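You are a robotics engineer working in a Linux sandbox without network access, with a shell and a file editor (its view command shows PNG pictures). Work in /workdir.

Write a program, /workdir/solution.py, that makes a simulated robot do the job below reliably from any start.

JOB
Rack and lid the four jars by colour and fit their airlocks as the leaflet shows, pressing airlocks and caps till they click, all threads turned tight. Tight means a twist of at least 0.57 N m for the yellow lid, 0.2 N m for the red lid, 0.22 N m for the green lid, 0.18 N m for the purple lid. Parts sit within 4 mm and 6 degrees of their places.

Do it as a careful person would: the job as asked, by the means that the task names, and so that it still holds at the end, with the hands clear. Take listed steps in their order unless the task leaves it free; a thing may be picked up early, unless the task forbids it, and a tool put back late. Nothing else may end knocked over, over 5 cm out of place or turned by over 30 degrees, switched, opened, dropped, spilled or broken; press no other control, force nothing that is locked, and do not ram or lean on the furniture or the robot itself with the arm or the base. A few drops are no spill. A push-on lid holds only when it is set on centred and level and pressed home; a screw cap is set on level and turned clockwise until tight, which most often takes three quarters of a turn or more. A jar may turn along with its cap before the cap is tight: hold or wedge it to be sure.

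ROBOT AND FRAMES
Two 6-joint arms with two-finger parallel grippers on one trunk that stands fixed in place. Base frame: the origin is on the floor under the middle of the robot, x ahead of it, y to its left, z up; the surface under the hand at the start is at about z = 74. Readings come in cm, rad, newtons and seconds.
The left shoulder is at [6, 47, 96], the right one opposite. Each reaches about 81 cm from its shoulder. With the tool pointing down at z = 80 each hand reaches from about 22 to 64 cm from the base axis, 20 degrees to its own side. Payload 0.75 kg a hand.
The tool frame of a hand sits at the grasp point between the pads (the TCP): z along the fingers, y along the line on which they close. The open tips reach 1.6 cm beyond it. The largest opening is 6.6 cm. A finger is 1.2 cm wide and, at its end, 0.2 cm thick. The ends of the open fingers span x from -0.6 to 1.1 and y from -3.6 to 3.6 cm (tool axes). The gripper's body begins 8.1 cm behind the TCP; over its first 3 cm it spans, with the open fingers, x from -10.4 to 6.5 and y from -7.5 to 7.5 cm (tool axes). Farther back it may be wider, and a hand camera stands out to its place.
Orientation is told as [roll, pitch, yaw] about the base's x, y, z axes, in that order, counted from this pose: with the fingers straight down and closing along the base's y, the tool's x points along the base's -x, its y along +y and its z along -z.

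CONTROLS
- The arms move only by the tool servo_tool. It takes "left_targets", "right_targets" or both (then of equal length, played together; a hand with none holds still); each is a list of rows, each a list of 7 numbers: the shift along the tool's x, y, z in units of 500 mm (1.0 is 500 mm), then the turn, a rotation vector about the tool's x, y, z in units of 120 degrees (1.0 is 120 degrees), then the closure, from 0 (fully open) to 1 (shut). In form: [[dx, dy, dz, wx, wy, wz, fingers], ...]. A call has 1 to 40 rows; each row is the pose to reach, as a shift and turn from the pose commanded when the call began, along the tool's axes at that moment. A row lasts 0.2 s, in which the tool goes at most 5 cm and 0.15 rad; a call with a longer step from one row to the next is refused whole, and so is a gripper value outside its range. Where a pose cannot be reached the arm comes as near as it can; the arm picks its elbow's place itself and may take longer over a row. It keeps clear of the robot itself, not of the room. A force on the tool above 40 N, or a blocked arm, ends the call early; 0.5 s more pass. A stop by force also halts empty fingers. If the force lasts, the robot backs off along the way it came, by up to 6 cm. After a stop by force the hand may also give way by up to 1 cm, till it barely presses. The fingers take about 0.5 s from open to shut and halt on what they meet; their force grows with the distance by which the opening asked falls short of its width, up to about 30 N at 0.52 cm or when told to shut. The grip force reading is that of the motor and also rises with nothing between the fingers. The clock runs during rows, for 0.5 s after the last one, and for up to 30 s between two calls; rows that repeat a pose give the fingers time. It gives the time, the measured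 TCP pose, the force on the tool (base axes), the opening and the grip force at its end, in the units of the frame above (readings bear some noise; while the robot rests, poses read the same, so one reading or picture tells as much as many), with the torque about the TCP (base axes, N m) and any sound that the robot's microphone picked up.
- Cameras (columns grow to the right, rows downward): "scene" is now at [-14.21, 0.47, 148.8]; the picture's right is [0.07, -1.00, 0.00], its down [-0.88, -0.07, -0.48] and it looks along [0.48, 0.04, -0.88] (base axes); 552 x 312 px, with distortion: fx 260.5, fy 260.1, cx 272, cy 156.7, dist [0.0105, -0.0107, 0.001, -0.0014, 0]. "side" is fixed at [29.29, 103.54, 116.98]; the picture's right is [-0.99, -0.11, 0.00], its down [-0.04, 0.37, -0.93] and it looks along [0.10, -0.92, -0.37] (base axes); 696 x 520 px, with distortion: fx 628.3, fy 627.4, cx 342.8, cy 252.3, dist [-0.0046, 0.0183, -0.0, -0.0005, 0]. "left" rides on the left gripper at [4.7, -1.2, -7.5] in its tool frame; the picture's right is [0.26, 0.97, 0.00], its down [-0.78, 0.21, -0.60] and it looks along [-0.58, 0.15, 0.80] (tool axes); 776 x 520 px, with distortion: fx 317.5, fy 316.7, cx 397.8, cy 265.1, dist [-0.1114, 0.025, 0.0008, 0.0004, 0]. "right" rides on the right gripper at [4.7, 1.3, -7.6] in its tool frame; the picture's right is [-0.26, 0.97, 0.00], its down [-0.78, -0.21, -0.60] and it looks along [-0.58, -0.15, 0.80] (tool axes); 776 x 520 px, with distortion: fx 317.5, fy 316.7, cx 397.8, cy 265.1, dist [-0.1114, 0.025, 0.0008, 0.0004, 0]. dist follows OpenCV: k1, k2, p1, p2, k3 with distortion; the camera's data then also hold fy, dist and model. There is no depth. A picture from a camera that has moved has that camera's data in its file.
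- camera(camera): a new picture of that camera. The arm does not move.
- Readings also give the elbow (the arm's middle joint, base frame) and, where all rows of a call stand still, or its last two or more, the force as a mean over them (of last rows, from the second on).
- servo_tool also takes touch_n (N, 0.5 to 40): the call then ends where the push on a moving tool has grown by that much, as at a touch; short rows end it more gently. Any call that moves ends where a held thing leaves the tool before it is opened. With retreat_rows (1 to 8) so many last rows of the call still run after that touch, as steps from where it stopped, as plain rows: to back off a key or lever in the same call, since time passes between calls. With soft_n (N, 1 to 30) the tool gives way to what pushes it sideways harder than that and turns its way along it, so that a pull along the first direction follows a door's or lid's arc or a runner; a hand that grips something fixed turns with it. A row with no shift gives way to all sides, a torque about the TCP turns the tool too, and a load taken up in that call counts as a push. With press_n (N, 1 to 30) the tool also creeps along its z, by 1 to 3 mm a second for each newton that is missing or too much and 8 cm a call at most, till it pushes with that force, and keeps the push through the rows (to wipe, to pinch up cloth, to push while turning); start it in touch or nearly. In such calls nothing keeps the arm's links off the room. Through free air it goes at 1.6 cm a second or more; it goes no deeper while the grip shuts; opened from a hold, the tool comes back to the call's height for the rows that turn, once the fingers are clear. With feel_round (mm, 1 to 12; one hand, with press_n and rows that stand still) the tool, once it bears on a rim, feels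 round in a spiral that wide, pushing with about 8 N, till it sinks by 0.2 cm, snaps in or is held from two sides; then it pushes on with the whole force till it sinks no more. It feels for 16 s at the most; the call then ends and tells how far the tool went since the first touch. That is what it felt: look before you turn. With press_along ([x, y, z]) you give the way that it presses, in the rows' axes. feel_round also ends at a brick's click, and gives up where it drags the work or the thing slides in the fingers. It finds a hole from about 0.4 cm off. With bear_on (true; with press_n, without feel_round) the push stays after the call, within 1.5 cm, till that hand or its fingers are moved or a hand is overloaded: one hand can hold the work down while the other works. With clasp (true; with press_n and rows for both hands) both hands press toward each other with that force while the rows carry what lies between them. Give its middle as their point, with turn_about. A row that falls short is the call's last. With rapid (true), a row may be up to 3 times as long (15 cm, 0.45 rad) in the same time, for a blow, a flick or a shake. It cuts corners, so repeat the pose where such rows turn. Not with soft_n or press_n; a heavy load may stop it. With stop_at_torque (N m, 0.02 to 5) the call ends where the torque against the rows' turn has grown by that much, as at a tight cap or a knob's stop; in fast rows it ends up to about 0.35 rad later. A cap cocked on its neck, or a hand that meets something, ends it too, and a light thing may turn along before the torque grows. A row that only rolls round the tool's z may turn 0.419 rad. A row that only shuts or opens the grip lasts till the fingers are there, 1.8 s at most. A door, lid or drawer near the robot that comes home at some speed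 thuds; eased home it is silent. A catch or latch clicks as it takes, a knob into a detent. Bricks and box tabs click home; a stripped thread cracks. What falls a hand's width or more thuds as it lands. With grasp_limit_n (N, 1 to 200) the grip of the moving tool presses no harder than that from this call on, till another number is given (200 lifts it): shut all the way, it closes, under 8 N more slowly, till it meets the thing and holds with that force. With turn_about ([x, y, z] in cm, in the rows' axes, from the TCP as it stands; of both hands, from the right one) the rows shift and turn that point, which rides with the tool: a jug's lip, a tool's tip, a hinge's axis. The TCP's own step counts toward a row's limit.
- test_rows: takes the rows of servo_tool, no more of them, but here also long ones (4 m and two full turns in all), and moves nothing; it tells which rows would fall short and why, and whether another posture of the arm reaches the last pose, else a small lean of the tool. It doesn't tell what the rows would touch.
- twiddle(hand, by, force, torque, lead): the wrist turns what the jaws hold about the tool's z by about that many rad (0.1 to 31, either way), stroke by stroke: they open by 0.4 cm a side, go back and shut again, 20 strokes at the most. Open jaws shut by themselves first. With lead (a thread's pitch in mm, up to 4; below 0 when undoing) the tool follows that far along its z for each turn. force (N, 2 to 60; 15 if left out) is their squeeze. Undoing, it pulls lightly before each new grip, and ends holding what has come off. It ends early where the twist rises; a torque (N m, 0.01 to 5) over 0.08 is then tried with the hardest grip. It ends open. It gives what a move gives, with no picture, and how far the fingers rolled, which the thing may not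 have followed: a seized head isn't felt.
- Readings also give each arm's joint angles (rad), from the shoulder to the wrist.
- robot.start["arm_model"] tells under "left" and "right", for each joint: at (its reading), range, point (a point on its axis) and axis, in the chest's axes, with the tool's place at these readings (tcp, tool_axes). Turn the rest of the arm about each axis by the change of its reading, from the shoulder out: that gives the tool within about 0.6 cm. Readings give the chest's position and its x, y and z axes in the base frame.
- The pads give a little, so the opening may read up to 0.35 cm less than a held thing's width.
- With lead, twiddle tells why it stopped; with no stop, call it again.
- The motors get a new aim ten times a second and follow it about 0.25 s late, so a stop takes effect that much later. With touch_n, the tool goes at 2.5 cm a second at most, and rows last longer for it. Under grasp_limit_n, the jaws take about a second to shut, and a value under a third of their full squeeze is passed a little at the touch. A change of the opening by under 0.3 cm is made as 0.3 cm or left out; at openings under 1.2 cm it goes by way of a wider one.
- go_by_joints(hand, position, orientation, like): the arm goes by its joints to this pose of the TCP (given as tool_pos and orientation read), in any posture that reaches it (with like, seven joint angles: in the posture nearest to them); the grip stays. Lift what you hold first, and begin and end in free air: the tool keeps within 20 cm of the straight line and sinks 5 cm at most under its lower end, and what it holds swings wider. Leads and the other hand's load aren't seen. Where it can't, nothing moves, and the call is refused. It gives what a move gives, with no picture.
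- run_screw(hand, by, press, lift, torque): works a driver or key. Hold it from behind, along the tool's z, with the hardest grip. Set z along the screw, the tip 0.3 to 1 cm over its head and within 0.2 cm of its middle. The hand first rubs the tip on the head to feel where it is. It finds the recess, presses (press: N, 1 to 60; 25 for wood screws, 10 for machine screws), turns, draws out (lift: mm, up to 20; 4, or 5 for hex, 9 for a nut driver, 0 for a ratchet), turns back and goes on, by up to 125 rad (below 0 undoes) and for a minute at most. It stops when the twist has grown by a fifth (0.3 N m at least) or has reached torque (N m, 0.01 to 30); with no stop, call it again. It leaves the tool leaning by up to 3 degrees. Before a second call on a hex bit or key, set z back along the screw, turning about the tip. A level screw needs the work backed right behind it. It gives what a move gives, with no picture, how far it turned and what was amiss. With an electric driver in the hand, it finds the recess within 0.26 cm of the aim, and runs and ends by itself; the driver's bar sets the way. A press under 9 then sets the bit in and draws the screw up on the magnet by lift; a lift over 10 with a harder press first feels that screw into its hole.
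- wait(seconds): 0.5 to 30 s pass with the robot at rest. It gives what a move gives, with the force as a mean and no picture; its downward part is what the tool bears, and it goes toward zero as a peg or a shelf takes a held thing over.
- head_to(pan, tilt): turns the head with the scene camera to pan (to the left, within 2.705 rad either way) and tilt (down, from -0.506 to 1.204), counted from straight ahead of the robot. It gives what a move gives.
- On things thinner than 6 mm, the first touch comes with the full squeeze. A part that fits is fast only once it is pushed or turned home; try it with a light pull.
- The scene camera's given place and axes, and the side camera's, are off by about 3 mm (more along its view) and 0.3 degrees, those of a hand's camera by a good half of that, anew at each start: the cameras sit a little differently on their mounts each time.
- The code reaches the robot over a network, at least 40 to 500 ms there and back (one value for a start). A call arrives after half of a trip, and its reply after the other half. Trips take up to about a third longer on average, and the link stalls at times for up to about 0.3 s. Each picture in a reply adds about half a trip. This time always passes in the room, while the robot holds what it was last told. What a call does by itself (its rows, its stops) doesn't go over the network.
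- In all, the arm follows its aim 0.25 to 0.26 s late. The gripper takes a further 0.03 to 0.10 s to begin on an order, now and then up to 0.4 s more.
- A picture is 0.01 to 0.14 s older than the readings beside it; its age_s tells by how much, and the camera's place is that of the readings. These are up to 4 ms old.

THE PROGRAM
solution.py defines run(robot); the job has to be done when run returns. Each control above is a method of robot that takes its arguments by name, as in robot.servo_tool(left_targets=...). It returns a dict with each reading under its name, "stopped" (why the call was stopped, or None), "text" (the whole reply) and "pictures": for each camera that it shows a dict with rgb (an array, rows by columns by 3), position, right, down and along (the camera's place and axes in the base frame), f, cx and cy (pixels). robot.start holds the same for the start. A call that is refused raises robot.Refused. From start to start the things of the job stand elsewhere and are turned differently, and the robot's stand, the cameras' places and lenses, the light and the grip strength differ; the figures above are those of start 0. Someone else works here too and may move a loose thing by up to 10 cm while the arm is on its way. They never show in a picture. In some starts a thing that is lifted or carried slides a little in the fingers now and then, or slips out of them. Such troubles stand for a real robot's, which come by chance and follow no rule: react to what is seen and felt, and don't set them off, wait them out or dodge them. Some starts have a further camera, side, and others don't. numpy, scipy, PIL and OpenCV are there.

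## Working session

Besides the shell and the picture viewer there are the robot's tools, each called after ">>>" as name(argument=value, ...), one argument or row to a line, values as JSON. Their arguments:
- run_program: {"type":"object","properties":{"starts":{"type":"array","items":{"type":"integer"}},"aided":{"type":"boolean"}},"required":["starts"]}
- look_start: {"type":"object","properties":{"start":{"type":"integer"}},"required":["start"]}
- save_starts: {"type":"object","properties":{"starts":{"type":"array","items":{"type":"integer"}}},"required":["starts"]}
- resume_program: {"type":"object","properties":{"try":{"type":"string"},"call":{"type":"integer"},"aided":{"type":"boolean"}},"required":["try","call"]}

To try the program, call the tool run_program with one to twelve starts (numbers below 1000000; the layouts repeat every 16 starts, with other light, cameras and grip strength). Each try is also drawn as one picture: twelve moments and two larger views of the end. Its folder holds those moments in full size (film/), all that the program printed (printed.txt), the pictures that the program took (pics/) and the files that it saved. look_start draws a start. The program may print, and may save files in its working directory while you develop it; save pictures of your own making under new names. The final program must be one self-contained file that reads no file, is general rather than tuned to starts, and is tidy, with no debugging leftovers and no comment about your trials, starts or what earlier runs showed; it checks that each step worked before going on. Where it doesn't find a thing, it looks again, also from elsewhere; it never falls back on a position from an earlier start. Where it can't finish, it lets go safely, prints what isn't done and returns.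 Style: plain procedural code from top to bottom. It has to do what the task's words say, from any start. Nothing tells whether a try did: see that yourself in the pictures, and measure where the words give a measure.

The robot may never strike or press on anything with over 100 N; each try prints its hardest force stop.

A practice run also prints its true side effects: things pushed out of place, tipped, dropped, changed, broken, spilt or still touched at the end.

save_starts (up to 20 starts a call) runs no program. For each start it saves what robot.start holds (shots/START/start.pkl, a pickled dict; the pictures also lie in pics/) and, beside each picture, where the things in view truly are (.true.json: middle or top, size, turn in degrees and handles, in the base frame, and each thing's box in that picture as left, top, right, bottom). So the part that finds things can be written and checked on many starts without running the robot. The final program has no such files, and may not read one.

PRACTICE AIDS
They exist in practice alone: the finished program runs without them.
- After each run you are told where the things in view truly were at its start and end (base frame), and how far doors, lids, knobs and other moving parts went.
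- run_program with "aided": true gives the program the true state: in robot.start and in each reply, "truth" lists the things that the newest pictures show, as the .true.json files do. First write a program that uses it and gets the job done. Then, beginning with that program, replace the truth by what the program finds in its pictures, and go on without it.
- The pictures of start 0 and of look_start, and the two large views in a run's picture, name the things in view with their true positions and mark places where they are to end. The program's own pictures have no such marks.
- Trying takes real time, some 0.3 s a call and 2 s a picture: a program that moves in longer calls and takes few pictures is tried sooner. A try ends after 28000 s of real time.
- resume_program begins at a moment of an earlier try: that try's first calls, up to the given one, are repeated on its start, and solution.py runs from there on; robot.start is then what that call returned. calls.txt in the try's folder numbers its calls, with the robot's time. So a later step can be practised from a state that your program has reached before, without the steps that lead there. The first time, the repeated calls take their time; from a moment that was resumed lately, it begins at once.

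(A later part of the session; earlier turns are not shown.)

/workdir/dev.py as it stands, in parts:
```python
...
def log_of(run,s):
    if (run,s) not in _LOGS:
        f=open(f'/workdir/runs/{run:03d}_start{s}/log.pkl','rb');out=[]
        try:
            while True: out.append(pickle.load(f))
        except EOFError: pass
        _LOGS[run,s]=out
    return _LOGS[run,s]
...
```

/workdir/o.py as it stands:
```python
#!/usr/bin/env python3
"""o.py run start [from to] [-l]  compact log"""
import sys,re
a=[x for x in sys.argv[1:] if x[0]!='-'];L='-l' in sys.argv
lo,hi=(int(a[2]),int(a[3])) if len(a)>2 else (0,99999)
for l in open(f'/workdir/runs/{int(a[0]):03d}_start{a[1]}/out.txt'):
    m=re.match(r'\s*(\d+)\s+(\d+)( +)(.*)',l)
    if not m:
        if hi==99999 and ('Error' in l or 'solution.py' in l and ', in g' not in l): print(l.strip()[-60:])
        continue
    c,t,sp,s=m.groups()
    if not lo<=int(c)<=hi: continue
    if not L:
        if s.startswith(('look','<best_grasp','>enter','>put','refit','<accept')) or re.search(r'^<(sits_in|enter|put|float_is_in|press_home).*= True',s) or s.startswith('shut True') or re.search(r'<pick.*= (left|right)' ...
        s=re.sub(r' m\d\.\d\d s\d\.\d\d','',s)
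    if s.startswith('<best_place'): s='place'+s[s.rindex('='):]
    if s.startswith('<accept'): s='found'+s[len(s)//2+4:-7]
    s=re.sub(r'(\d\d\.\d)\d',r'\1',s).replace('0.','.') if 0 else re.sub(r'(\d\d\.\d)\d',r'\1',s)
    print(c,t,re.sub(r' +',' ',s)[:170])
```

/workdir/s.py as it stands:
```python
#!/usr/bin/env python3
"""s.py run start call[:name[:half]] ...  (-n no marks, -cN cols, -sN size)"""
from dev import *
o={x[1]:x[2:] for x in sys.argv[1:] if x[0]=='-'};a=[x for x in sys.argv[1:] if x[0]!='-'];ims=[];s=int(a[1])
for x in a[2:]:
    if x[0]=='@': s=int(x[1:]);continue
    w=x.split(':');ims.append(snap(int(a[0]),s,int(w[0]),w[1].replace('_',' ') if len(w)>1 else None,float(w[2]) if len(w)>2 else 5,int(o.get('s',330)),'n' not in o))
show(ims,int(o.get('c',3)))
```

```bash
cd /workdir && cat src/j_job.py
```

```text
# ---------------------------------------------------------------- taking and putting

TIGHT = {"yellow": 0.57, "red": 0.2, "green": 0.22, "purple": 0.18}
WRIST_FRICTION = 0.07
# How deep a part is aimed into its mouth, and how deep it has to get to be in: at a first, gentle try, and in all.
PROBE_DEPTHS = {"jar": (1.15, 0.8), "airlock": (0.9, 0.28), "float": (0.75, 0.3)}
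ENTRY_DEPTHS = {"jar": (2.6, 1.8), "lid": (0.9, 0.52), "airlock": (1.9, 1.2), "float": (1.2, 0.7), "cap": (0.75, 0.4)}
FLOAT_DEPTH = 4.75
FRUITLESS = []


def holds_still(hand, thing):
    """Whether the part is still between the fingers; if it is not, the belief about it is given up."""
    if thing["on"] == hand and ARM[hand]["opening"] < 0.2:
        lose(thing)
    return thing["on"] == hand


def shut_on(hand, thing, width):
    """Closes the fingers. False if what they meet isn't as wide as the part."""
    set_opening(hand, 0)
    if not -0.6 < ARM[hand]["opening"] - width < 0.4:
        return False
    set_thing(thing, centred(hand, thing["pose"]), IN_THE_FINGERS, hand)
    return True


def way_out(tool):
    """The direction nearest to up in which the fingers slide off a part."""
    return unit(UP - tool[:3, 1] * tool[2, 1])


def back_off(hand, tool):
    """A pose over this one from which the camera has a good view of what was between the fingers."""
    inward = unit(SHOULDER[hand] - tool[:3, 3])
    choices = np.array([shifted(tool, up * way_out(tool) - back * tool[:3, 2] + nearer * inward)
                        for up, back, nearer in ((3, 4, 0), (5, 1, 0), (4, 0, 0), (3.5, 0, 2))])
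    room = np.minimum(clearance(choices, hand_balls(FULL_OPENING)), 1.2)
    return choices[np.argmin(np.minimum(posture_cost(hand, choices), 99) / 4 + np.arange(4) - 6 * room)]


def withdraw(hand):
    """Takes the opened fingers up and off a part."""
    ARM[hand].update(push=0.0, bound=False)
    tool = ARM[hand]["tool"]
    above = shifted(tool, 2.5 * way_out(tool))
    follow({hand: np.r_[line_path(hand, tool, above, 5), line_path(hand, above, back_off(hand, tool), 10)]})


def let_go(hand, thing, on=None):
    set_opening(hand, min(ARM[hand]["opening"] + 1.3, FULL_OPENING))
    set_thing(thing, thing["pose"], spread(0.25, 0.25, 0.08, 0.08), on)
    withdraw(hand)


def has_stayed(thing, frame, within):
    return thing["known"] and norm(step_between(frame, thing["pose"]) * [1, 1, 1, 4, 4, 4]) < within


def reach_round(hand, thing, grasp):
    """Brings the open fingers down round the part, looking on the way. False if it moved or they were held up."""
    planned, narrow = thing["pose"], grasp["opening"] < grasp["width"] + 1.05 < 6
    ARM[hand]["closure"] = 1 - grasp["opening"] / FULL_OPENING
    target = planned @ grasp["hold"]
    out = way_out(target)
    for rise in (2.8, 1.5) if narrow else (2.8,):
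        go_straight(hand, shifted(target, rise * out), 8)
        look(hand)
        if not has_stayed(thing, planned, 1.5):
            return False
        target = thing["pose"] @ grasp["hold"]
        settle(hand, shifted(target, (rise - 0.3) * out), *((0.08, 3) if rise < 2 else (0.2, 1)))
    go_straight(hand, target, 4)
    if (ARM[hand]["tool"] - target)[:3, 3] @ out < 0.9:
        settle(hand, target, 0.15, 2)
    return (ARM[hand]["tool"] - target)[:3, 3] @ out < 0.35


def pick(thing, onward):
    """Takes the part by its best grasp and lifts it. Returns the hand, or None if it has to be tried anew."""
    for _ in range(3):
        grasp = best_grasp(thing, onward)
        hand, planned = grasp["hand"], thing["pose"]
        if not np.isfinite(grasp["cost"]):
            return None
        ARM[hand]["closure"] = 0.0
        ready = park(OTHER[hand]) and travel(hand, back_off(hand, planned @ grasp["hold"])) and look(hand)
        if not (ready and thing["known"]) or has_stayed(thing, planned, 0.6):
            break
    thing.setdefault("failures", np.zeros(onward.shape))[grasp["index"]] += 4
    if not (ready and has_stayed(thing, planned, 1.5)):
        return None
    if reach_round(hand, thing, grasp) and shut_on(hand, thing, grasp["width"]):
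        tool, axis = ARM[hand]["tool"], thing["pose"][:3, 2]
        up = axis if thing["kind"] == "jar" and axis[2] > 0.8 else UP
        go_straight(hand, shifted(tool, (4 if np.isfinite(posture_cost(hand, shifted(tool, 4 * up))) else 3) * up), 6)
    else:
        set_opening(hand, grasp["opening"])
        withdraw(hand)
    held = holds_still(hand, thing)
    look(hand)
    return hand if held else None


def tool_for(thing, middle, axis=UP):
    """The tool's pose that puts the held part's middle and axis there."""
    frame, tool = thing["pose"], ARM[hand_holding(thing)]["tool"]
    return pose(middle, turn_onto(frame[:3, 2], axis) @ frame[:3, :3]) @ inverse(frame) @ tool


def lay_down(hand, thing, place):
    """Lowers the part till it rests on flat ground."""
    middle, axis = place["pose"][:3, 3], place["pose"][:3, 2]
    go_straight(hand, tool_for(thing, middle + 1.0 * UP, axis))
    look(hand)
    if holds_still(hand, thing):
        go_straight(hand, tool_for(thing, middle - 0.15 * UP, axis), 3, 2)
    return holds_still(hand, thing)


def depth_in(thing, place):
    return mouth_of(place)[2] + SHAPES[thing["kind"]]["half"] - thing["pose"][2, 3]


def tool_at_depth(thing, place, depth, aside=0, axis=UP):
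    """The tool's pose that puts the held part's foot so deep in the mouth."""
    return tool_for(thing, mouth_of(place) + aside - depth * UP + SHAPES[thing["kind"]]["half"] * axis, axis)


def expect_upright(name):
    """A racked jar sways at a touch, and stands straight again once it is left alone."""
    jar = jar_under(name)
    if jar:
        middle = seat_in(THINGS["rack"], "jar", jar["colour"])["pose"][:3, 3]
        set_thing(jar, pose(middle + np.clip(jar["pose"][:3, 3] - middle, -0.08, 0.08) * [1, 1, 0]),
                  spread(0.1, 0.02, 0.003), "rack")


def fix_in(thing, place, depth):
    """Believes from now on that the part is fast in its seat."""
    local = pose(place["mouth"] + (SHAPES[thing["kind"]]["half"] - depth) * UP)
    set_thing(thing, THINGS[place["on"]]["pose"] @ local, spread(0.03, 0.04, 0.006), place["on"])
    thing["fitted"] = True
    expect_upright(thing["name"])


def hooking_poses(thing, place, side):
    """A skirt dips on one side, comes up against the neck there, and is levelled over it."""
    axis = unit(UP + side * 0.45 / (SHAPES[thing["kind"]]["radius"] - 0.3))
    stops = ((-0.85, 0.3, axis), (-0.08, 0.3, axis), (-0.08, -0.3, axis), (0.35, -0.25, UP),
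             (ENTRY_DEPTHS[thing["kind"]][0], 0, UP))
    return [tool_at_depth(thing, place, depth, out * side, up) for depth, out, up in stops]


def hook_on(hand, thing, place, attempt):
    """Sets a lid or cap over its neck."""
    near = unit(ARM[hand]["tool"][:3, 0] * [1, 1, 0])
    sides = [near, -near, np.cross(UP, near), np.cross(near, UP)]
    dipped = np.array([hooking_poses(thing, place, side)[1] for side in sides])
    cost = grasp_costs(hand, dipped, ARM[hand]["opening"], (thing["name"], place["on"])) + [0, 0.5, 1, 1]
    side = sides[np.argsort(cost)[attempt % max(1, (cost < cost.min() + 5).sum())]]
    go_straight(hand, hooking_poses(thing, place, side)[0], 4)
    look(hand)
    poses = hooking_poses(thing, place, side)
    if holds_still(hand, thing) and go_straight(hand, poses[1], 2, 2) and go_straight(hand, poses[2], 1.5, 2):
        follow({hand: np.r_[line_path(hand, poses[2], poses[3], 1.5), line_path(hand, poses[3], poses[4], 1.5)]}, 2)


def lower_in(hand, thing, place, attempt):
    """Lowers a part straight into a hole; later attempts aim a little to its sides."""
    aside = 0.13 * leaning_axes(90 * DEG, 5)[2 * attempt % 5] * (attempt > 1)
    go_straight(hand, tool_at_depth(thing, place, -0.6), 4)
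    look(hand)
    settle(hand, tool_at_depth(thing, place, -0.3, aside), 0.07)
    for aim, enough in (PROBE_DEPTHS[thing["kind"]], ENTRY_DEPTHS[thing["kind"]]):
        if not go_straight(hand, tool_at_depth(thing, place, aim, aside), 2.5, 2) or depth_in(thing, place) < enough:
            break


def enter(hand, thing, place):
    """Brings the part into the mouth. If it comes to rest on the rim, lifts it and aims anew."""
    for attempt in range(7):
        if not (holds_still(hand, thing) and go_straight(hand, tool_at_depth(thing, place, -1.4), 5)):
            return False
        look(hand)
        clear_height = ARM[hand]["tool"][2, 3]
        if holds_still(hand, thing):
            (hook_on if thing["kind"] in ("lid", "cap") else lower_in)(hand, thing, place, attempt)
        if not holds_still(hand, thing):
            return False
        loosen(thing, spread(0.1, 0.1, 0.05, 0.05))
        if jar_under(place["on"]):
            loosen(jar_under(place["on"]), spread(0.1, 0.02, 0.02))
        look(hand)
        if depth_in(thing, place) > ENTRY_DEPTHS[thing["kind"]][1] and is_over(thing, place, 0.4, 8):
            return holds_still(hand, thing) and THINGS[place["on"]]["known"]
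        go_straight(hand, shifted(ARM[hand]["tool"], (clear_height - ARM[hand]["tool"][2, 3]) * UP), 4)
        expect_upright(place["on"])
    return False


def is_over(thing, place, within, degrees):
    return norm((thing["pose"][:3, 3] - mouth_of(place))[:2]) < within and thing["pose"][2, 2] > np.cos(degrees * DEG)


def press_home(hand, thing, place):
    """Pushes harder and harder till the part clicks."""
    home = tool_at_depth(thing, place, SEAT_DEPTH[thing["kind"]])
    for push in (12, 17, 22, 27, 32):
        above = ARM[hand]["tool"][2, 3] - home[2, 3]
        if "snap" not in ROBOT["heard"] and above > -0.5:
            go_straight(hand, shifted(home, max(above, 0) * UP), 2, 5, push)
    ease_off(hand)
    return "snap" in ROBOT["heard"]


def ease_off(hand):
    if ARM[hand]["push"]:
        go_straight(hand, ARM[hand]["tool"], 2, 3, 2)


def sits_in(view, thing, place, depth, within=0.35):
    """Whether the picture shows the part upright in the mouth, and that deep."""
    seen = rate(view, thing)["match"] > 0.6 * SURE_MATCH[thing["kind"]] or vouched_for(thing, known_things())
    return seen and is_over(thing, place, 0.45, 6) and abs(depth_in(thing, place) - depth) < within


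def shows_blue(view, place):
    return warmth_of(sample(view["rgb"], project(view, mouth_of(place) - np.c_[[1.35, 2, 2.6]] * UP))).min() < -0.15


def float_is_in(hand, thing, place):
    """Whether the float has sunk into its airlock: it shows in the mouth but doesn't stand out of it."""
    set_thing(thing, pose(mouth_of(place) - 3.05 * UP), spread(0.1, 0.05, 0.01), place["on"])
    for slant in (None, 30, 15):
        view = (slant is None or go_to_see(hand, mouth_of(place), 18, slant)) and look(hand)
        for rise in (0.3, 1.2) if view else ():
            stuck = fit_alone(view, thing, pose(mouth_of(place) + rise * UP), spread(0.3, 0.5, 0.15), (14, 7, 3))
            if stuck["match"] > 0.7 and stuck["pose"][2, 3] > mouth_of(place)[2] - 1:
                set_thing(thing, stuck["pose"], spread(0.2, 0.2, 0.05))
                thing["way_up"] = 0.0
                return False
        if view and shows_blue(view, place):
            return True
    lose(thing)
    return False


def put(hand, thing, place, tool, for_good):
    """Carries the part to a place and leaves it there; in its seat it counts as fitted once that is seen or heard."""
    kind, held_as = thing["kind"], thing["local"]
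    hover = shifted(tool, (SEAT_DEPTH[kind] * ("mouth" in place) + 2.5) * UP)
    if not travel(hand, hover if np.isfinite(posture_cost(hand, hover)) else shifted(tool, 4 * UP)):
        place["onward"] = place.get("onward", 0) + 10
        return
    look(hand)
    if not holds_still(hand, thing) or angle_between(held_as[:3, 2], thing["local"][:3, 2]) > 8 * DEG:
        return
    if "mouth" not in place:
        if lay_down(hand, thing, place):
            let_go(hand, thing)
            look(hand)
        return
    ROBOT["heard"] = ""
    entered = enter(hand, thing, place)
    if not holds_still(hand, thing):
        set_thing(thing, place["pose"], spread(0.3, 0.3, 0.1))
    elif not entered:
        place["onward"] = place.get("onward", 0) + 100
        return
    clicked = entered and kind in ("airlock", "cap") and for_good and press_home(hand, thing, place)
    let_go(hand, thing, place["on"])
    expect_upright(place["on"])
    sits = float_is_in(hand, thing, place) if kind == "float" else sits_in(look(hand), thing, place, SEAT_DEPTH[kind])
    if for_good and (clicked if kind in ("airlock", "cap") else sits):
        fix_in(thing, place, FLOAT_DEPTH if kind == "float" else SEAT_DEPTH[kind])
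    elif thing["known"] and (for_good or not entered):
        set_thing(thing, thing["pose"], spread(0.3, 0.3, 0.1, 0.1))


def deliver(hand, thing, goal, places):
    """Puts the held part in its seat or, if that can't be done with this grasp, down on the way."""
    thing.pop("failures", None)
    for _ in range(5):
        if holds_still(hand, thing):
            cost, place, tool = best_place(hand, thing, goal, places)
            if np.isfinite(cost):
                put(hand, thing, place, tool, place is goal)
    if holds_still(hand, thing):
        set_aside(hand, thing)


def bring(thing, goal, places, onward):
    """Takes the part to its seat, unless a closer look shows it there already."""
    kind = thing["kind"]
    if kind in ("jar", "lid") and is_over(thing, goal, 1.0, 12):
        view = look_at(thing["pose"][:3, 3], 1, 20)
        if view and thing["known"] and sits_in(view, thing, goal, SEAT_DEPTH[kind] + 0.2, 0.5):
            fix_in(thing, goal, SEAT_DEPTH[kind])
    hand = thing["known"] and not thing["fitted"] and pick(thing, onward)
    if hand:
        deliver(hand, thing, goal, places)


def set_aside(hand, thing):
    """Puts the held part down on the nearest free spot, as it is."""
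    axis = thing["pose"][:3, 2]
    for spot in sorted(free_spots(thing), key=lambda spot: norm(spot - SHOULDER[hand])):
        place = {"pose": pose(spot + resting_height(thing["kind"], axis) * UP, thing["pose"][:3, :3])}
        if travel(hand, tool_for(thing, place["pose"][:3, 3] + 3 * UP, axis)):
            lay_down(hand, thing, place)
            break
    let_go(hand, thing)
    look(hand)


def open_seats(kind):
    """The seats that are ready for a part of this kind, each with the parts that could go there."""
    seats = []
    for colour in COLOURS[::-1] if kind in ("jar", "lid") else COLOURS:
        jar, lid = THINGS[colour + " jar"], THINGS[colour + " lid"]
        airlock = part_on(lid, "airlock")
        if next_step(colour) == kind:
            parent = {"jar": THINGS["rack"], "lid": jar, "airlock": lid}.get(kind, airlock)
            parts = [thing for thing in known_things() if thing["kind"] == kind and not thing["fitted"]
                     and thing["colour"] not in set(COLOURS) - {colour}]
            seats.append((seat_in(parent, kind, colour), [airlock] if kind == "airlock" and airlock else parts))
    return seats


def next_step(colour):
    """What this jar needs next; None when it is complete."""
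    lid = THINGS[colour + " lid"]
    if not THINGS[colour + " jar"]["fitted"]:
        return "jar"
    if not lid["tight"]:
        return "turn" if lid["fitted"] else "lid"
    airlock = part_on(lid, "airlock")
    for kind in ("airlock", "float", "cap"):
        part = airlock if kind == "airlock" else part_on(airlock, kind)
        if not (part and part["fitted"]):
            return kind
    return None


def fit_one(kind):
    """Fits the part of this kind that is easiest to fit, or takes it a stage on its way."""
    if missing_parts([kind]) and FRUITLESS.count(kind) < 2 and not search([kind]):
        FRUITLESS.append(kind)
    options = []
    for rank, (goal, parts) in enumerate(open_seats(kind)):
        if parts and (not options or min(options)[0] > (DETOUR if kind in ("jar", "lid") else 99)):
            places, onward = routes_to(parts[0], goal)
            options += [(best_grasp(part, onward)["cost"] + 8 * rank, rank, part["name"], goal, places, onward)
                        for part in parts]
    if options:
        cost, _, name, goal, places, onward = min(options)
        thing = THINGS[name]
        if not np.isfinite(cost):
            thing["looks"] = thing.get("looks", 0) + 1
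            if thing["looks"] < 4:
                look_at(thing["pose"][:3, 3], thing["looks"], 20)
        make_sure_of(thing)
        if thing["known"]:
            bring(thing, goal, places, onward)


# ---------------------------------------------------------------- screwing

def twist_felt(hand):
    return -np.dot(ROBOT["reading"][hand + "_wrist_torque"], ARM[hand]["tool"][:3, 2]) - WRIST_FRICTION


def upright_tool(hand, middle, roll):
    """The pose in which the tool holds a lid from straight above, with the wrist rolled so far."""
    tool = pose(middle + 1.15 * UP, TOOL_DOWN)
    return tool @ pose(0, turn((roll - goal_angles(hand, tool)[5]) * UP)) @ pose([-0.1, 0, 0])


def roll_about(hand, tool, point, by, push):
    count = int(abs(by) / 0.13) + 2
    turns = np.outer(np.arange(1, count + 1) / count * by, tool[:3, 2])
    return follow({hand: goal_angles(hand, np.array([turned_about(tool, point, vector) for vector in turns]))}, 1, push)


def twist_tight(hand, wanted):
    """Rolls the wrist on step by step till the twist is well above the wanted one."""
    twists = [0.0, 0.0]
    while min(twists[-2:]) < wanted + 0.2 and len(twists) < 30 and ARM[hand]["angles"][5] < 2.7:
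        step = np.clip((wanted + 0.35 - twists[-1]) / 6, 0.012, 0.1)
        send_commands({hand: [ARM[hand]["command"] @ pose(0, turn(share * step * UP)) for share in (0.5, 1, 1)]})
        twists.append(twist_felt(hand))
    send_commands({hand: [ARM[hand]["command"] @ pose(0, turn(-twists[-1] / 25 * UP))] * 2})
    return np.minimum(twists[1:], twists[:-1]).max() > wanted + 0.1


def tighten_with_both_hands(hand, jar, lid):
    """Lifts the jar by its lid, has the other hand hold it, turns the lid tight and sees that it is right down."""
    helper, side = OTHER[hand], np.sign(SHOULDER[hand][1])
    ARM[helper]["closure"] = 0.0
    ready = (go_straight(hand, shifted(ARM[hand]["tool"], 4 * UP), 5)
             and travel(hand, pose([37, 3 * side, 102], pointing(-90 * DEG * side, 33 * DEG))) and look(hand))
    for back in (9, 5, 0):
        ready = ready and holds_still(hand, jar)
        if ready:
            axes = turn_onto(-ARM[hand]["tool"][:3, 2], jar["pose"][:3, 2]) @ pointing(90 * DEG * side, 47 * DEG)
            grasp = pose(to_outer(jar["pose"], [0, 0, -1.8]), axes) @ pose([-0.3, 0, -0.4 - back])
            ready = travel(helper, grasp) if back == 9 else go_straight(helper, grasp, 5)
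            ready = ready and (not back or rate(look(helper), jar)["match"] > 0.4)
    if ready and holds_still(hand, jar):
        set_opening(helper, 0)
        ARM[helper]["bound"] = ARM[hand]["bound"] = True
        tight = ARM[helper]["opening"] > 4.8 and twist_tight(hand, TIGHT[lid["colour"]])
        set_opening(helper, FULL_OPENING)
        ARM[helper]["bound"] = ARM[hand]["bound"] = False
        go_straight(helper, ARM[helper]["tool"] @ pose([0, 0, -8]))
        loosen(jar, spread(0.15, 0.1, 0.04, 0.04))
        loosen(lid, spread(0.02, 0.2, 0.02))
        look(helper)
        lid["tight"] = tight and abs(lid["local"][2, 3] - LID_HEIGHT) < 0.22 and lid["local"][2, 2] > np.cos(4 * DEG)
    park(helper)


def run_down(hand, lid, neck, by):
    """Takes hold of the lid from above and turns it so far down its thread. False if it doesn't sit right."""
    ARM[hand]["closure"] = 0.0
    if not (park(OTHER[hand]) and travel(hand, shifted(upright_tool(hand, lid["pose"][:3, 3], -2.6), 2.6 * UP))):
        return False
    loosen(lid, spread(0.05, 0.2, 0.02))
    if sits_in(look(hand), lid, neck, 1.0, 0.55):
        middle = lid["pose"][:3, 3]
        tool = upright_tool(hand, middle, -2.6)
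        go_straight(hand, tool, 4)
        settle(hand, tool, 0.12, 2)
        if shut_on(hand, lid, GRIPS["lid"][0][2]):
            ARM[hand]["bound"] = True
            go_straight(hand, tool, 2, 3, 8)
            roll_about(hand, tool, middle, by, 10)
            ease_off(hand)
            ARM[hand]["bound"] = False
            if ARM[hand]["opening"] > 4.5:
                return True
        set_opening(hand, FULL_OPENING)
        withdraw(hand)
    lid["fitted"] = False
    set_thing(lid, lid["pose"], spread(0.3, 0.3, 0.1, 0.1))
    return False


def screw_tight(colour):
    """Runs the lid down in two strokes, tightens it and racks the jar again."""
    jar, lid = THINGS[colour + " jar"], THINGS[colour + " lid"]
    hand, neck = nearer_hand(lid["pose"][:3, 3]), seat_in(jar, "lid")
    if not run_down(hand, lid, neck, 5.2):
        return
    let_go(hand, lid, jar["name"])
    fix_in(lid, neck, 1.1)
    if run_down(hand, lid, neck, 3.3):
        frame = lid["pose"]
        set_thing(jar, frame @ pose(-LID_HEIGHT * UP), np.array([0.3, 0.2, 0.15, 0.04, 0.06, 0.01]), hand)
        set_thing(lid, frame, spread(0.02, 0.04, 0.005), jar["name"])
        jar["fitted"] = False
        tighten_with_both_hands(hand, jar, lid)
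        deliver(hand, jar, seat_in(THINGS["rack"], "jar", colour), [])


# ---------------------------------------------------------------- sliding the rack

def working_pose():
    """Where the rack should stand so that a hand can reach straight down on each jar."""
    rack, outline = THINGS["rack"]["pose"], surface_points("rack")
    options = []
    for x in np.arange(31.0, max(rack[0, 3], 31.5)):
        for y in rack[1, 3] + np.arange(-2.0, 2.1):
            frame = pose([x, y, rack[2, 3]], turn(-90 * DEG * UP))
            sockets = to_outer(frame, [[along, SOCKET_Y, 0] for along in SOCKET_X.values()])
            reach = np.min([norm((sockets - SHOULDER[hand])[:, :2]) for hand in HANDS], 0).max()
            sweep = np.array([to_outer(nudged(rack, share * step_between(rack, frame)), outline)
                              for share in (0.3, 0.65, 1)])
            room = min(room_around(sweep, 0, ("rack",)).min(), table_margin(sweep).min())
            options.append((max(reach, 51) + 0.1 * y - 0.05 * x - 0.7 * min(x, 32) - 5 * min(room, 1.5), frame))
    return min(options, key=lambda option: option[0])[1]


def fingertip_holds(hand, goal, spot, way):
    """The tool's poses, in the rack's frame, with the shut fingertips at this spot; the roomiest first."""
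    rack, balls = THINGS["rack"]["pose"], hand_balls(0.7)
    tips = np.array([pose(spot, rack[:3, :3].T @ pointing(heading * DEG, tilt * DEG)) @ pose([-0.3, 0, -1.2])
                     for heading in range(0, 360, 10) for tilt in range(-30, 56, 5)])
    for _ in range(6 * (way > 0)):
        tips[:, 1, 3] += (distance_to(SHAPES["rack"], placed_balls(tips, balls)) - balls[:, 3]).min(1) - 0.15
    before = rack @ pose([0, -way, 0]) @ tips
    above = pose(4 * UP) @ before
    cost = 12 * tips[:, 2, 2] + sum(posture_cost(hand, tools) for tools in (before, above, goal @ tips))
    cost -= 12 * sum(np.minimum(clearance(tools, balls, ("rack",)), 1) for tools in (before, above, rack @ tips))
    return [tips[choice] for choice in np.argsort(cost)[:8] if np.isfinite(cost[choice])]


def sees_rack(view):
    return bool(view) and rate(view, THINGS["rack"])["match"] > 0.8 * SURE_MATCH["rack"]


def check_rack():
    """Clears the hands away and makes sure of where the rack stands."""
    for hand in HANDS:
        park(hand)
        set_opening(hand, FULL_OPENING)
    for turn_of_view in range(3):
        if sees_rack(look_at(to_outer(THINGS["rack"]["pose"], [-9, 0, 4]), turn_of_view)):
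            break
        find_rack_again(overview())


def slide_rack(goal, spots, way):
    """Slides the rack with both hands' shut fingertips, which bear on these spots of it, toward its y or back."""
    rack, planned, holds = THINGS["rack"], THINGS["rack"]["pose"], {}
    clear, lifted = pose([0, -way, 0]), pose([0, -way, 4])
    for hand, spot in spots.items():
        set_opening(hand, 0.65)
        holds[hand] = next((hold for hold in fingertip_holds(hand, goal, spot, way)
                            if not ROBOT["reading"]["stopped"] and travel(hand, rack["pose"] @ lifted @ hold)), None)
        if holds[hand] is None or not sees_rack(look(hand)) or not has_stayed(rack, planned, 1.5):
            return
    for frames, speed in (((rack["pose"] @ clear,), 5), ((rack["pose"], goal), 3), ((goal @ clear, goal @ lifted), 6)):
        paths = {hand: [] for hand in holds}
        starts = {hand: ARM[hand]["tool"] for hand in holds}
        for frame in frames:
            steps = {hand: step_between(starts[hand], frame @ holds[hand]) for hand in holds}
            count = int(max(norm(step[:3]) for step in steps.values()) / (0.2 * speed)) + 1
            for hand, step in steps.items():
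                paths[hand] += [goal_angles(hand, nudged(starts[hand], step * (i + 1) / count)) for i in range(count)]
                starts[hand] = frame @ holds[hand]
        follow(paths)
    set_thing(rack, goal, ON_THE_TABLE)
    for hand in holds:
        look(hand)


def is_near(frame, goal, within):
    step = step_between(frame, goal)
    return abs(step[0]) + 13.5 * abs(step[5]) < within and abs(step[1]) < 3.5


def draw_rack_near():
    """Hooks into the end holes and pulls the empty rack into both arms' reach."""
    for _ in range(3):
        goal = working_pose()
        if not is_near(THINGS["rack"]["pose"], goal, 1.6):
            slide_rack(goal, {"left": [-13.5, -1.75, 1.0], "right": [13.5, -1.75, 1.0]}, -1)
            check_rack()


def push_rack_back(home):
    for _ in range(3):
        if not is_near(THINGS["rack"]["pose"], home, 3.5) and THINGS["rack"]["pose"][0, 3] < home[0, 3] - 2:
            slide_rack(home, {"left": [-16, -5.5, 0.8], "right": [16, -5.5, 0.8]}, 1)
            check_rack()


# ---------------------------------------------------------------- the job

STEPS = {"jar": 24, "lid": 20, "turn": 10, "airlock": 26, "float": 26, "cap": 22}


def fit_everything():
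    """Works through the leaflet's steps; after a mishap the earliest step that is open comes first again."""
    tries = dict.fromkeys(STEPS, 0)
    while True:
        step = next((step for step in STEPS if step in map(next_step, COLOURS) and tries[step] < STEPS[step]), None)
        if step is None:
            return
        tries[step] += 1
        if step == "turn":
            loose = [colour for colour in COLOURS if next_step(colour) == step]
            screw_tight(loose[tries[step] // 7 % len(loose)])
        else:
            fit_one(step)


def assemble():
    if survey():
        home = THINGS["rack"]["pose"]
        draw_rack_near()
        fit_everything()
        push_rack_back(home)


def run(robot):
    begin(robot)
    try:
        assemble()
    except (robot.Refused, ValueError, cv2.error) as trouble:
        print("Had to stop:", trouble)
    for thing in known_things():
        if thing["on"] in HANDS:
            set_aside(thing["on"], thing)
    for hand in HANDS:
        park(hand)
    for colour in COLOURS:
        if next_step(colour):
            print(f"Not done: the {colour} jar, from its step '{next_step(colour)}' on.")
```

```bash
cd /workdir && ./o.py 20 322 383 420 -l; cat t48.py; sed -n '388,410p' runs/020_start322/calls.txt | cut -c1-250
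```

```text
383 663 >tighten_with_both_hands left green jar(32.3,3.37,80.5) t0 m0.00 s0.00 err(0.02,0.01,-0.03) T0 green lid(32.3,3.36,85.7) t0 m0.75 s1.00 err(0.03,0.01,-0.03) T0
384 663 !! stopped in row 6 (left hand): the held thing left the tool; the commanded pose is now the measured one [] [[2.1, -4.2, 1.3], [0.0, -0.3, -0.2]]
384 665 <follow 1 0.00 = False
384 665 <lose green jar(32.2,3.50,84.0) t0 m0.00 s0.00 = None
384 665 >fit_one jar
384 665 >search 
389 675 found.07,-0.03) T0 green jar(32.3,3.63,80.4) t0 m0.89 s1.00
389 675 look l rack m0.61
389 675 <search = True
389 675 <best_grasp green jar(32.3,3.63,80.5) t0 m0.48 s0.44 err(0.04,0.07,-0.03) T0 = grasp left g0 sl15 c0.1 o6.6
389 675 >bring green jar(32.3,3.63,80.5) t0 m0.48 s0.44 err(0.04,0.07,-0.03) T0 @rack(32.4,3.47,80.5) t0 
391 680 look l green jar(32.3,3.65,80.5) t1 m0.77 s0.52 err(0.06,0.08,-0.03) T0 rack m0.90
391 680 <sits_in green jar(32.3,3.65,80.5) t1 m0.77 s0.52 err(0.06,0.08,-0.03) T0 @rack(32.4,3.47,80.5) t0 2.80 0.50 = True
391 680 >screw_tight green
393 684 look l green lid(32.3,3.58,85.7) t0 m0.79 s1.00 err(0.03,0.02,0.04) T0 rack m0.75
393 684 <sits_in green lid(32.3,3.58,85.7) t0 m0.79 s1.00 err(0.03,0.02,0.04) T0 @green jar(32.4,3.48,86.2) t0 1.00 0.55 = True
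397 690 shut True 5.17 30.2
406 717 look l green lid(32.3,3.55,85.8) t0 m0.00 s1.00 rack m0.59
406 717 <sits_in green lid(32.3,3.55,85.8) t0 m0.00 s1.00 @green jar(32.4,3.48,86.2) t0 1.00 0.55 = False
406 717 <run_down left green lid(32.3,3.55,85.8) t0 m0.00 s1.00 @green jar(32.4,3.48,86.2) t0 3.30 = False
406 717 >fit_one lid
406 717 <best_grasp green lid(32.3,3.55,85.8) t0 m0.00 s1.00 = grasp right g0 sl25 c0.0 o6.6
406 717 >bring green lid(32.3,3.55,85.8) t0 m0.00 s1.00 @green jar(32.3,3.55,86.2) t0 
408 722 <lose green lid(32.3,3.55,85.8) t0 m0.01 s1.00 = None
408 722 look l green lid(32.3,3.55,85.8) t0 m0.01 s1.00 rack m0.84
408 722 >fit_one lid
408 722 >search 
413 733 look r rack m0.61
415 737 look r rack m0.84
418 747 <lose green jar(32.3,3.58,80.5) t0 m0.00 s1.00 err(1.19,1.49,-0.50) T28 = None
418 747 look l rack m0.73
420 750 look l rack m0.73
exec(open("dev.py").read())
L=log_of(int(sys.argv[1]),int(sys.argv[2]))
for r in L:
    if r[1] in('camera','servo_tool') and int(sys.argv[3])<=r[0]<=int(sys.argv[4]):
        d=r[3];h=sys.argv[5];print(r[0],r[1][:3],d.get('t'),d.get(h+'_tool_pos'),d.get(h+'_ft_force'),d.get(h+'_grip_width'),[(x['name'][-5:],x['centre'],x['tilt']) for x in d.get('truth',[]) if any(k in x['name'] for k in sys.argv[7:]) and abs(x['centre'][1]-float(sys.argv[6]))<7.5])
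388 675.3 s servo_tool
389 675.4 s camera
390 679.5 s servo_tool
391 679.6 s camera
392 683.8 s servo_tool
393 683.9 s camera
394 685.9 s servo_tool
395 687.4 s servo_tool
396 688.8 s servo_tool
397 690.3 s servo_tool
398 691.9 s servo_tool
399 696.9 s servo_tool
400 701.9 s servo_tool
401 703.5 s servo_tool
402 704.5 s servo_tool
403 706.7 s servo_tool
404 712.2 s servo_tool
405 717.4 s servo_tool
406 717.5 s camera
407 722.1 s servo_tool
408 722.2 s camera
409 727.0 s servo_tool
410 728.1 s head_to
```

```bash
cd /workdir && export OMP_NUM_THREADS=1; python3 - <<'E'
import sys
sys.argv=['x']
exec(open("dev.py").read())
L=log_of(20,322)
for r in L:
    if r[1] in('camera','servo_tool') and 393<=r[0]<=408:
        d=r[3];h='left';print(r[0],r[1][:3],d.get('t'),d.get(h+'_tool_pos'),d.get(h+'_orientation'),d.get(h+'_ft_force'),d.get(h+'_wrist_torque'),d.get(h+'_grip_width'),[(x['name'][-5:],x['centre'],x['tilt']) for x in d.get('truth',[]) if 'green' in x['name']], d.get('stopped'))
E
./s.py 20 322 393 406 408 -c3
```

```text
393 cam None None None None None None [('d jar', [31.8, 4.2, 80.5], 0), ('n lid', [31.8, 4.2, 85.7], 0)] None
394 ser 685.9 [31.92, 4.26, 87.02] [0.021, 0.012, 1.62] [5.9, -9.8, 2.4] [0.33, 0.25, -0.01] 6.57 [('d jar', [31.8, 4.2, 80.5], 0), ('n lid', [31.8, 4.2, 85.7], 0)] None
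395 ser 687.4 [31.68, 4.25, 86.89] [0.025, 0.01, 1.62] [1.4, -2.6, -0.5] [-0.06, -0.12, 0.01] 6.57 [('d jar', [31.8, 4.2, 80.5], 0), ('n lid', [31.8, 4.2, 85.7], 0)] None
396 ser 688.8 [31.79, 4.5, 86.78] [0.024, 0.004, 1.62] [1.5, -1.7, -2.2] [-0.2, -0.06, 0.0] 6.57 [('d jar', [31.8, 4.2, 80.5], 0), ('n lid', [31.8, 4.2, 85.7], 0)] None
397 ser 690.3 [31.76, 4.49, 86.77] [0.023, 0.005, 1.62] [9.5, -15.5, 2.3] [0.5, 0.33, -0.02] 5.17 [('d jar', [31.8, 4.2, 80.5], 0), ('n lid', [31.8, 4.2, 85.7], 0)] None
398 ser 691.9 [31.75, 4.52, 86.76] [0.024, 0.004, 1.62] [1.4, 1.4, 9.7] [0.21, 0.23, -0.04] 5.17 [('d jar', [31.8, 4.3, 80.5], 0), ('n lid', [31.8, 4.3, 85.7], 0)] None
399 ser 696.9 [31.87, 4.24, 86.78] [-0.025, 0.005, -1.089] [1.0, 0.1, 12.3] [0.16, -0.1, 0.24] 5.17 [('d jar', [31.8, 4.3, 80.5], 1), ('n lid', [31.8, 4.4, 85.7], 1)] None
400 ser 701.9 [31.79, 4.08, 86.75] [0.022, -0.016, 2.716] [10.6, -17.5, 13.3] [-0.07, 0.1, 0.12] 5.19 [('d jar', [32.0, 3.9, 80.5], 0), ('n lid', [32.0, 3.9, 85.7], 0)] None
401 ser 703.5 [31.76, 4.09, 86.76] [0.023, -0.019, 2.714] [-5.4, 9.7, 0.3] [-0.09, 0.03, 0.02] 5.19 [('d jar', [32.0, 3.9, 80.5], 0), ('n lid', [32.0, 3.9, 85.7], 0)] None
402 ser 704.5 [31.75, 4.07, 86.77] [0.023, -0.017, 2.714] [-6.0, 10.2, -1.6] [-0.27, -0.11, -0.06] 6.47 [('d jar', [32.2, 4.3, 80.6], 1), ('n lid', [32.2, 4.5, 85.8], 1)] None
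403 ser 706.7 [31.71, 4.08, 93.41] [0.021, -0.022, 2.71] [6.8, -11.3, 0.1] [0.23, 0.2, -0.01] 6.49 [('d jar', [30.7, 2.7, 81.0], 28), ('n lid', [29.1, 1.0, 85.5], 28)] None
404 ser 712.2 [31.85, 4.17, 91.27] [-0.026, 0.016, -0.866] [2.2, -2.9, 5.5] [0.38, 0.14, -0.07] 6.49 [('d jar', [30.7, 2.7, 81.0], 28), ('n lid', [29.1, 1.0, 85.5], 28)] None
405 ser 717.4 [31.9, 4.41, 89.74] [0.023, 0.011, 1.625] [2.7, -4.3, 0.5] [0.07, -0.04, -0.03] 6.49 [('d jar', [30.7, 2.7, 81.0], 28), ('n lid', [29.1, 1.0, 85.5], 28)] None
406 cam None None None None None None [('d jar', [30.7, 2.7, 81.0], 28), ('n lid', [29.1, 1.0, 85.5], 28)] None
407 ser 722.1 [27.07, 4.23, 96.33] [-0.011, -0.325, 0.072] [-1.2, 0.9, -2.5] [-0.26, -0.13, -0.07] 6.49 [('d jar', [30.7, 2.7, 81.0], 28), ('n lid', [29.1, 1.0, 85.5], 28)] None
408 cam None None None None None None [('d jar', [30.7, 2.7, 81.0], 28), ('n lid', [29.1, 1.0, 85.5], 28)] None
```

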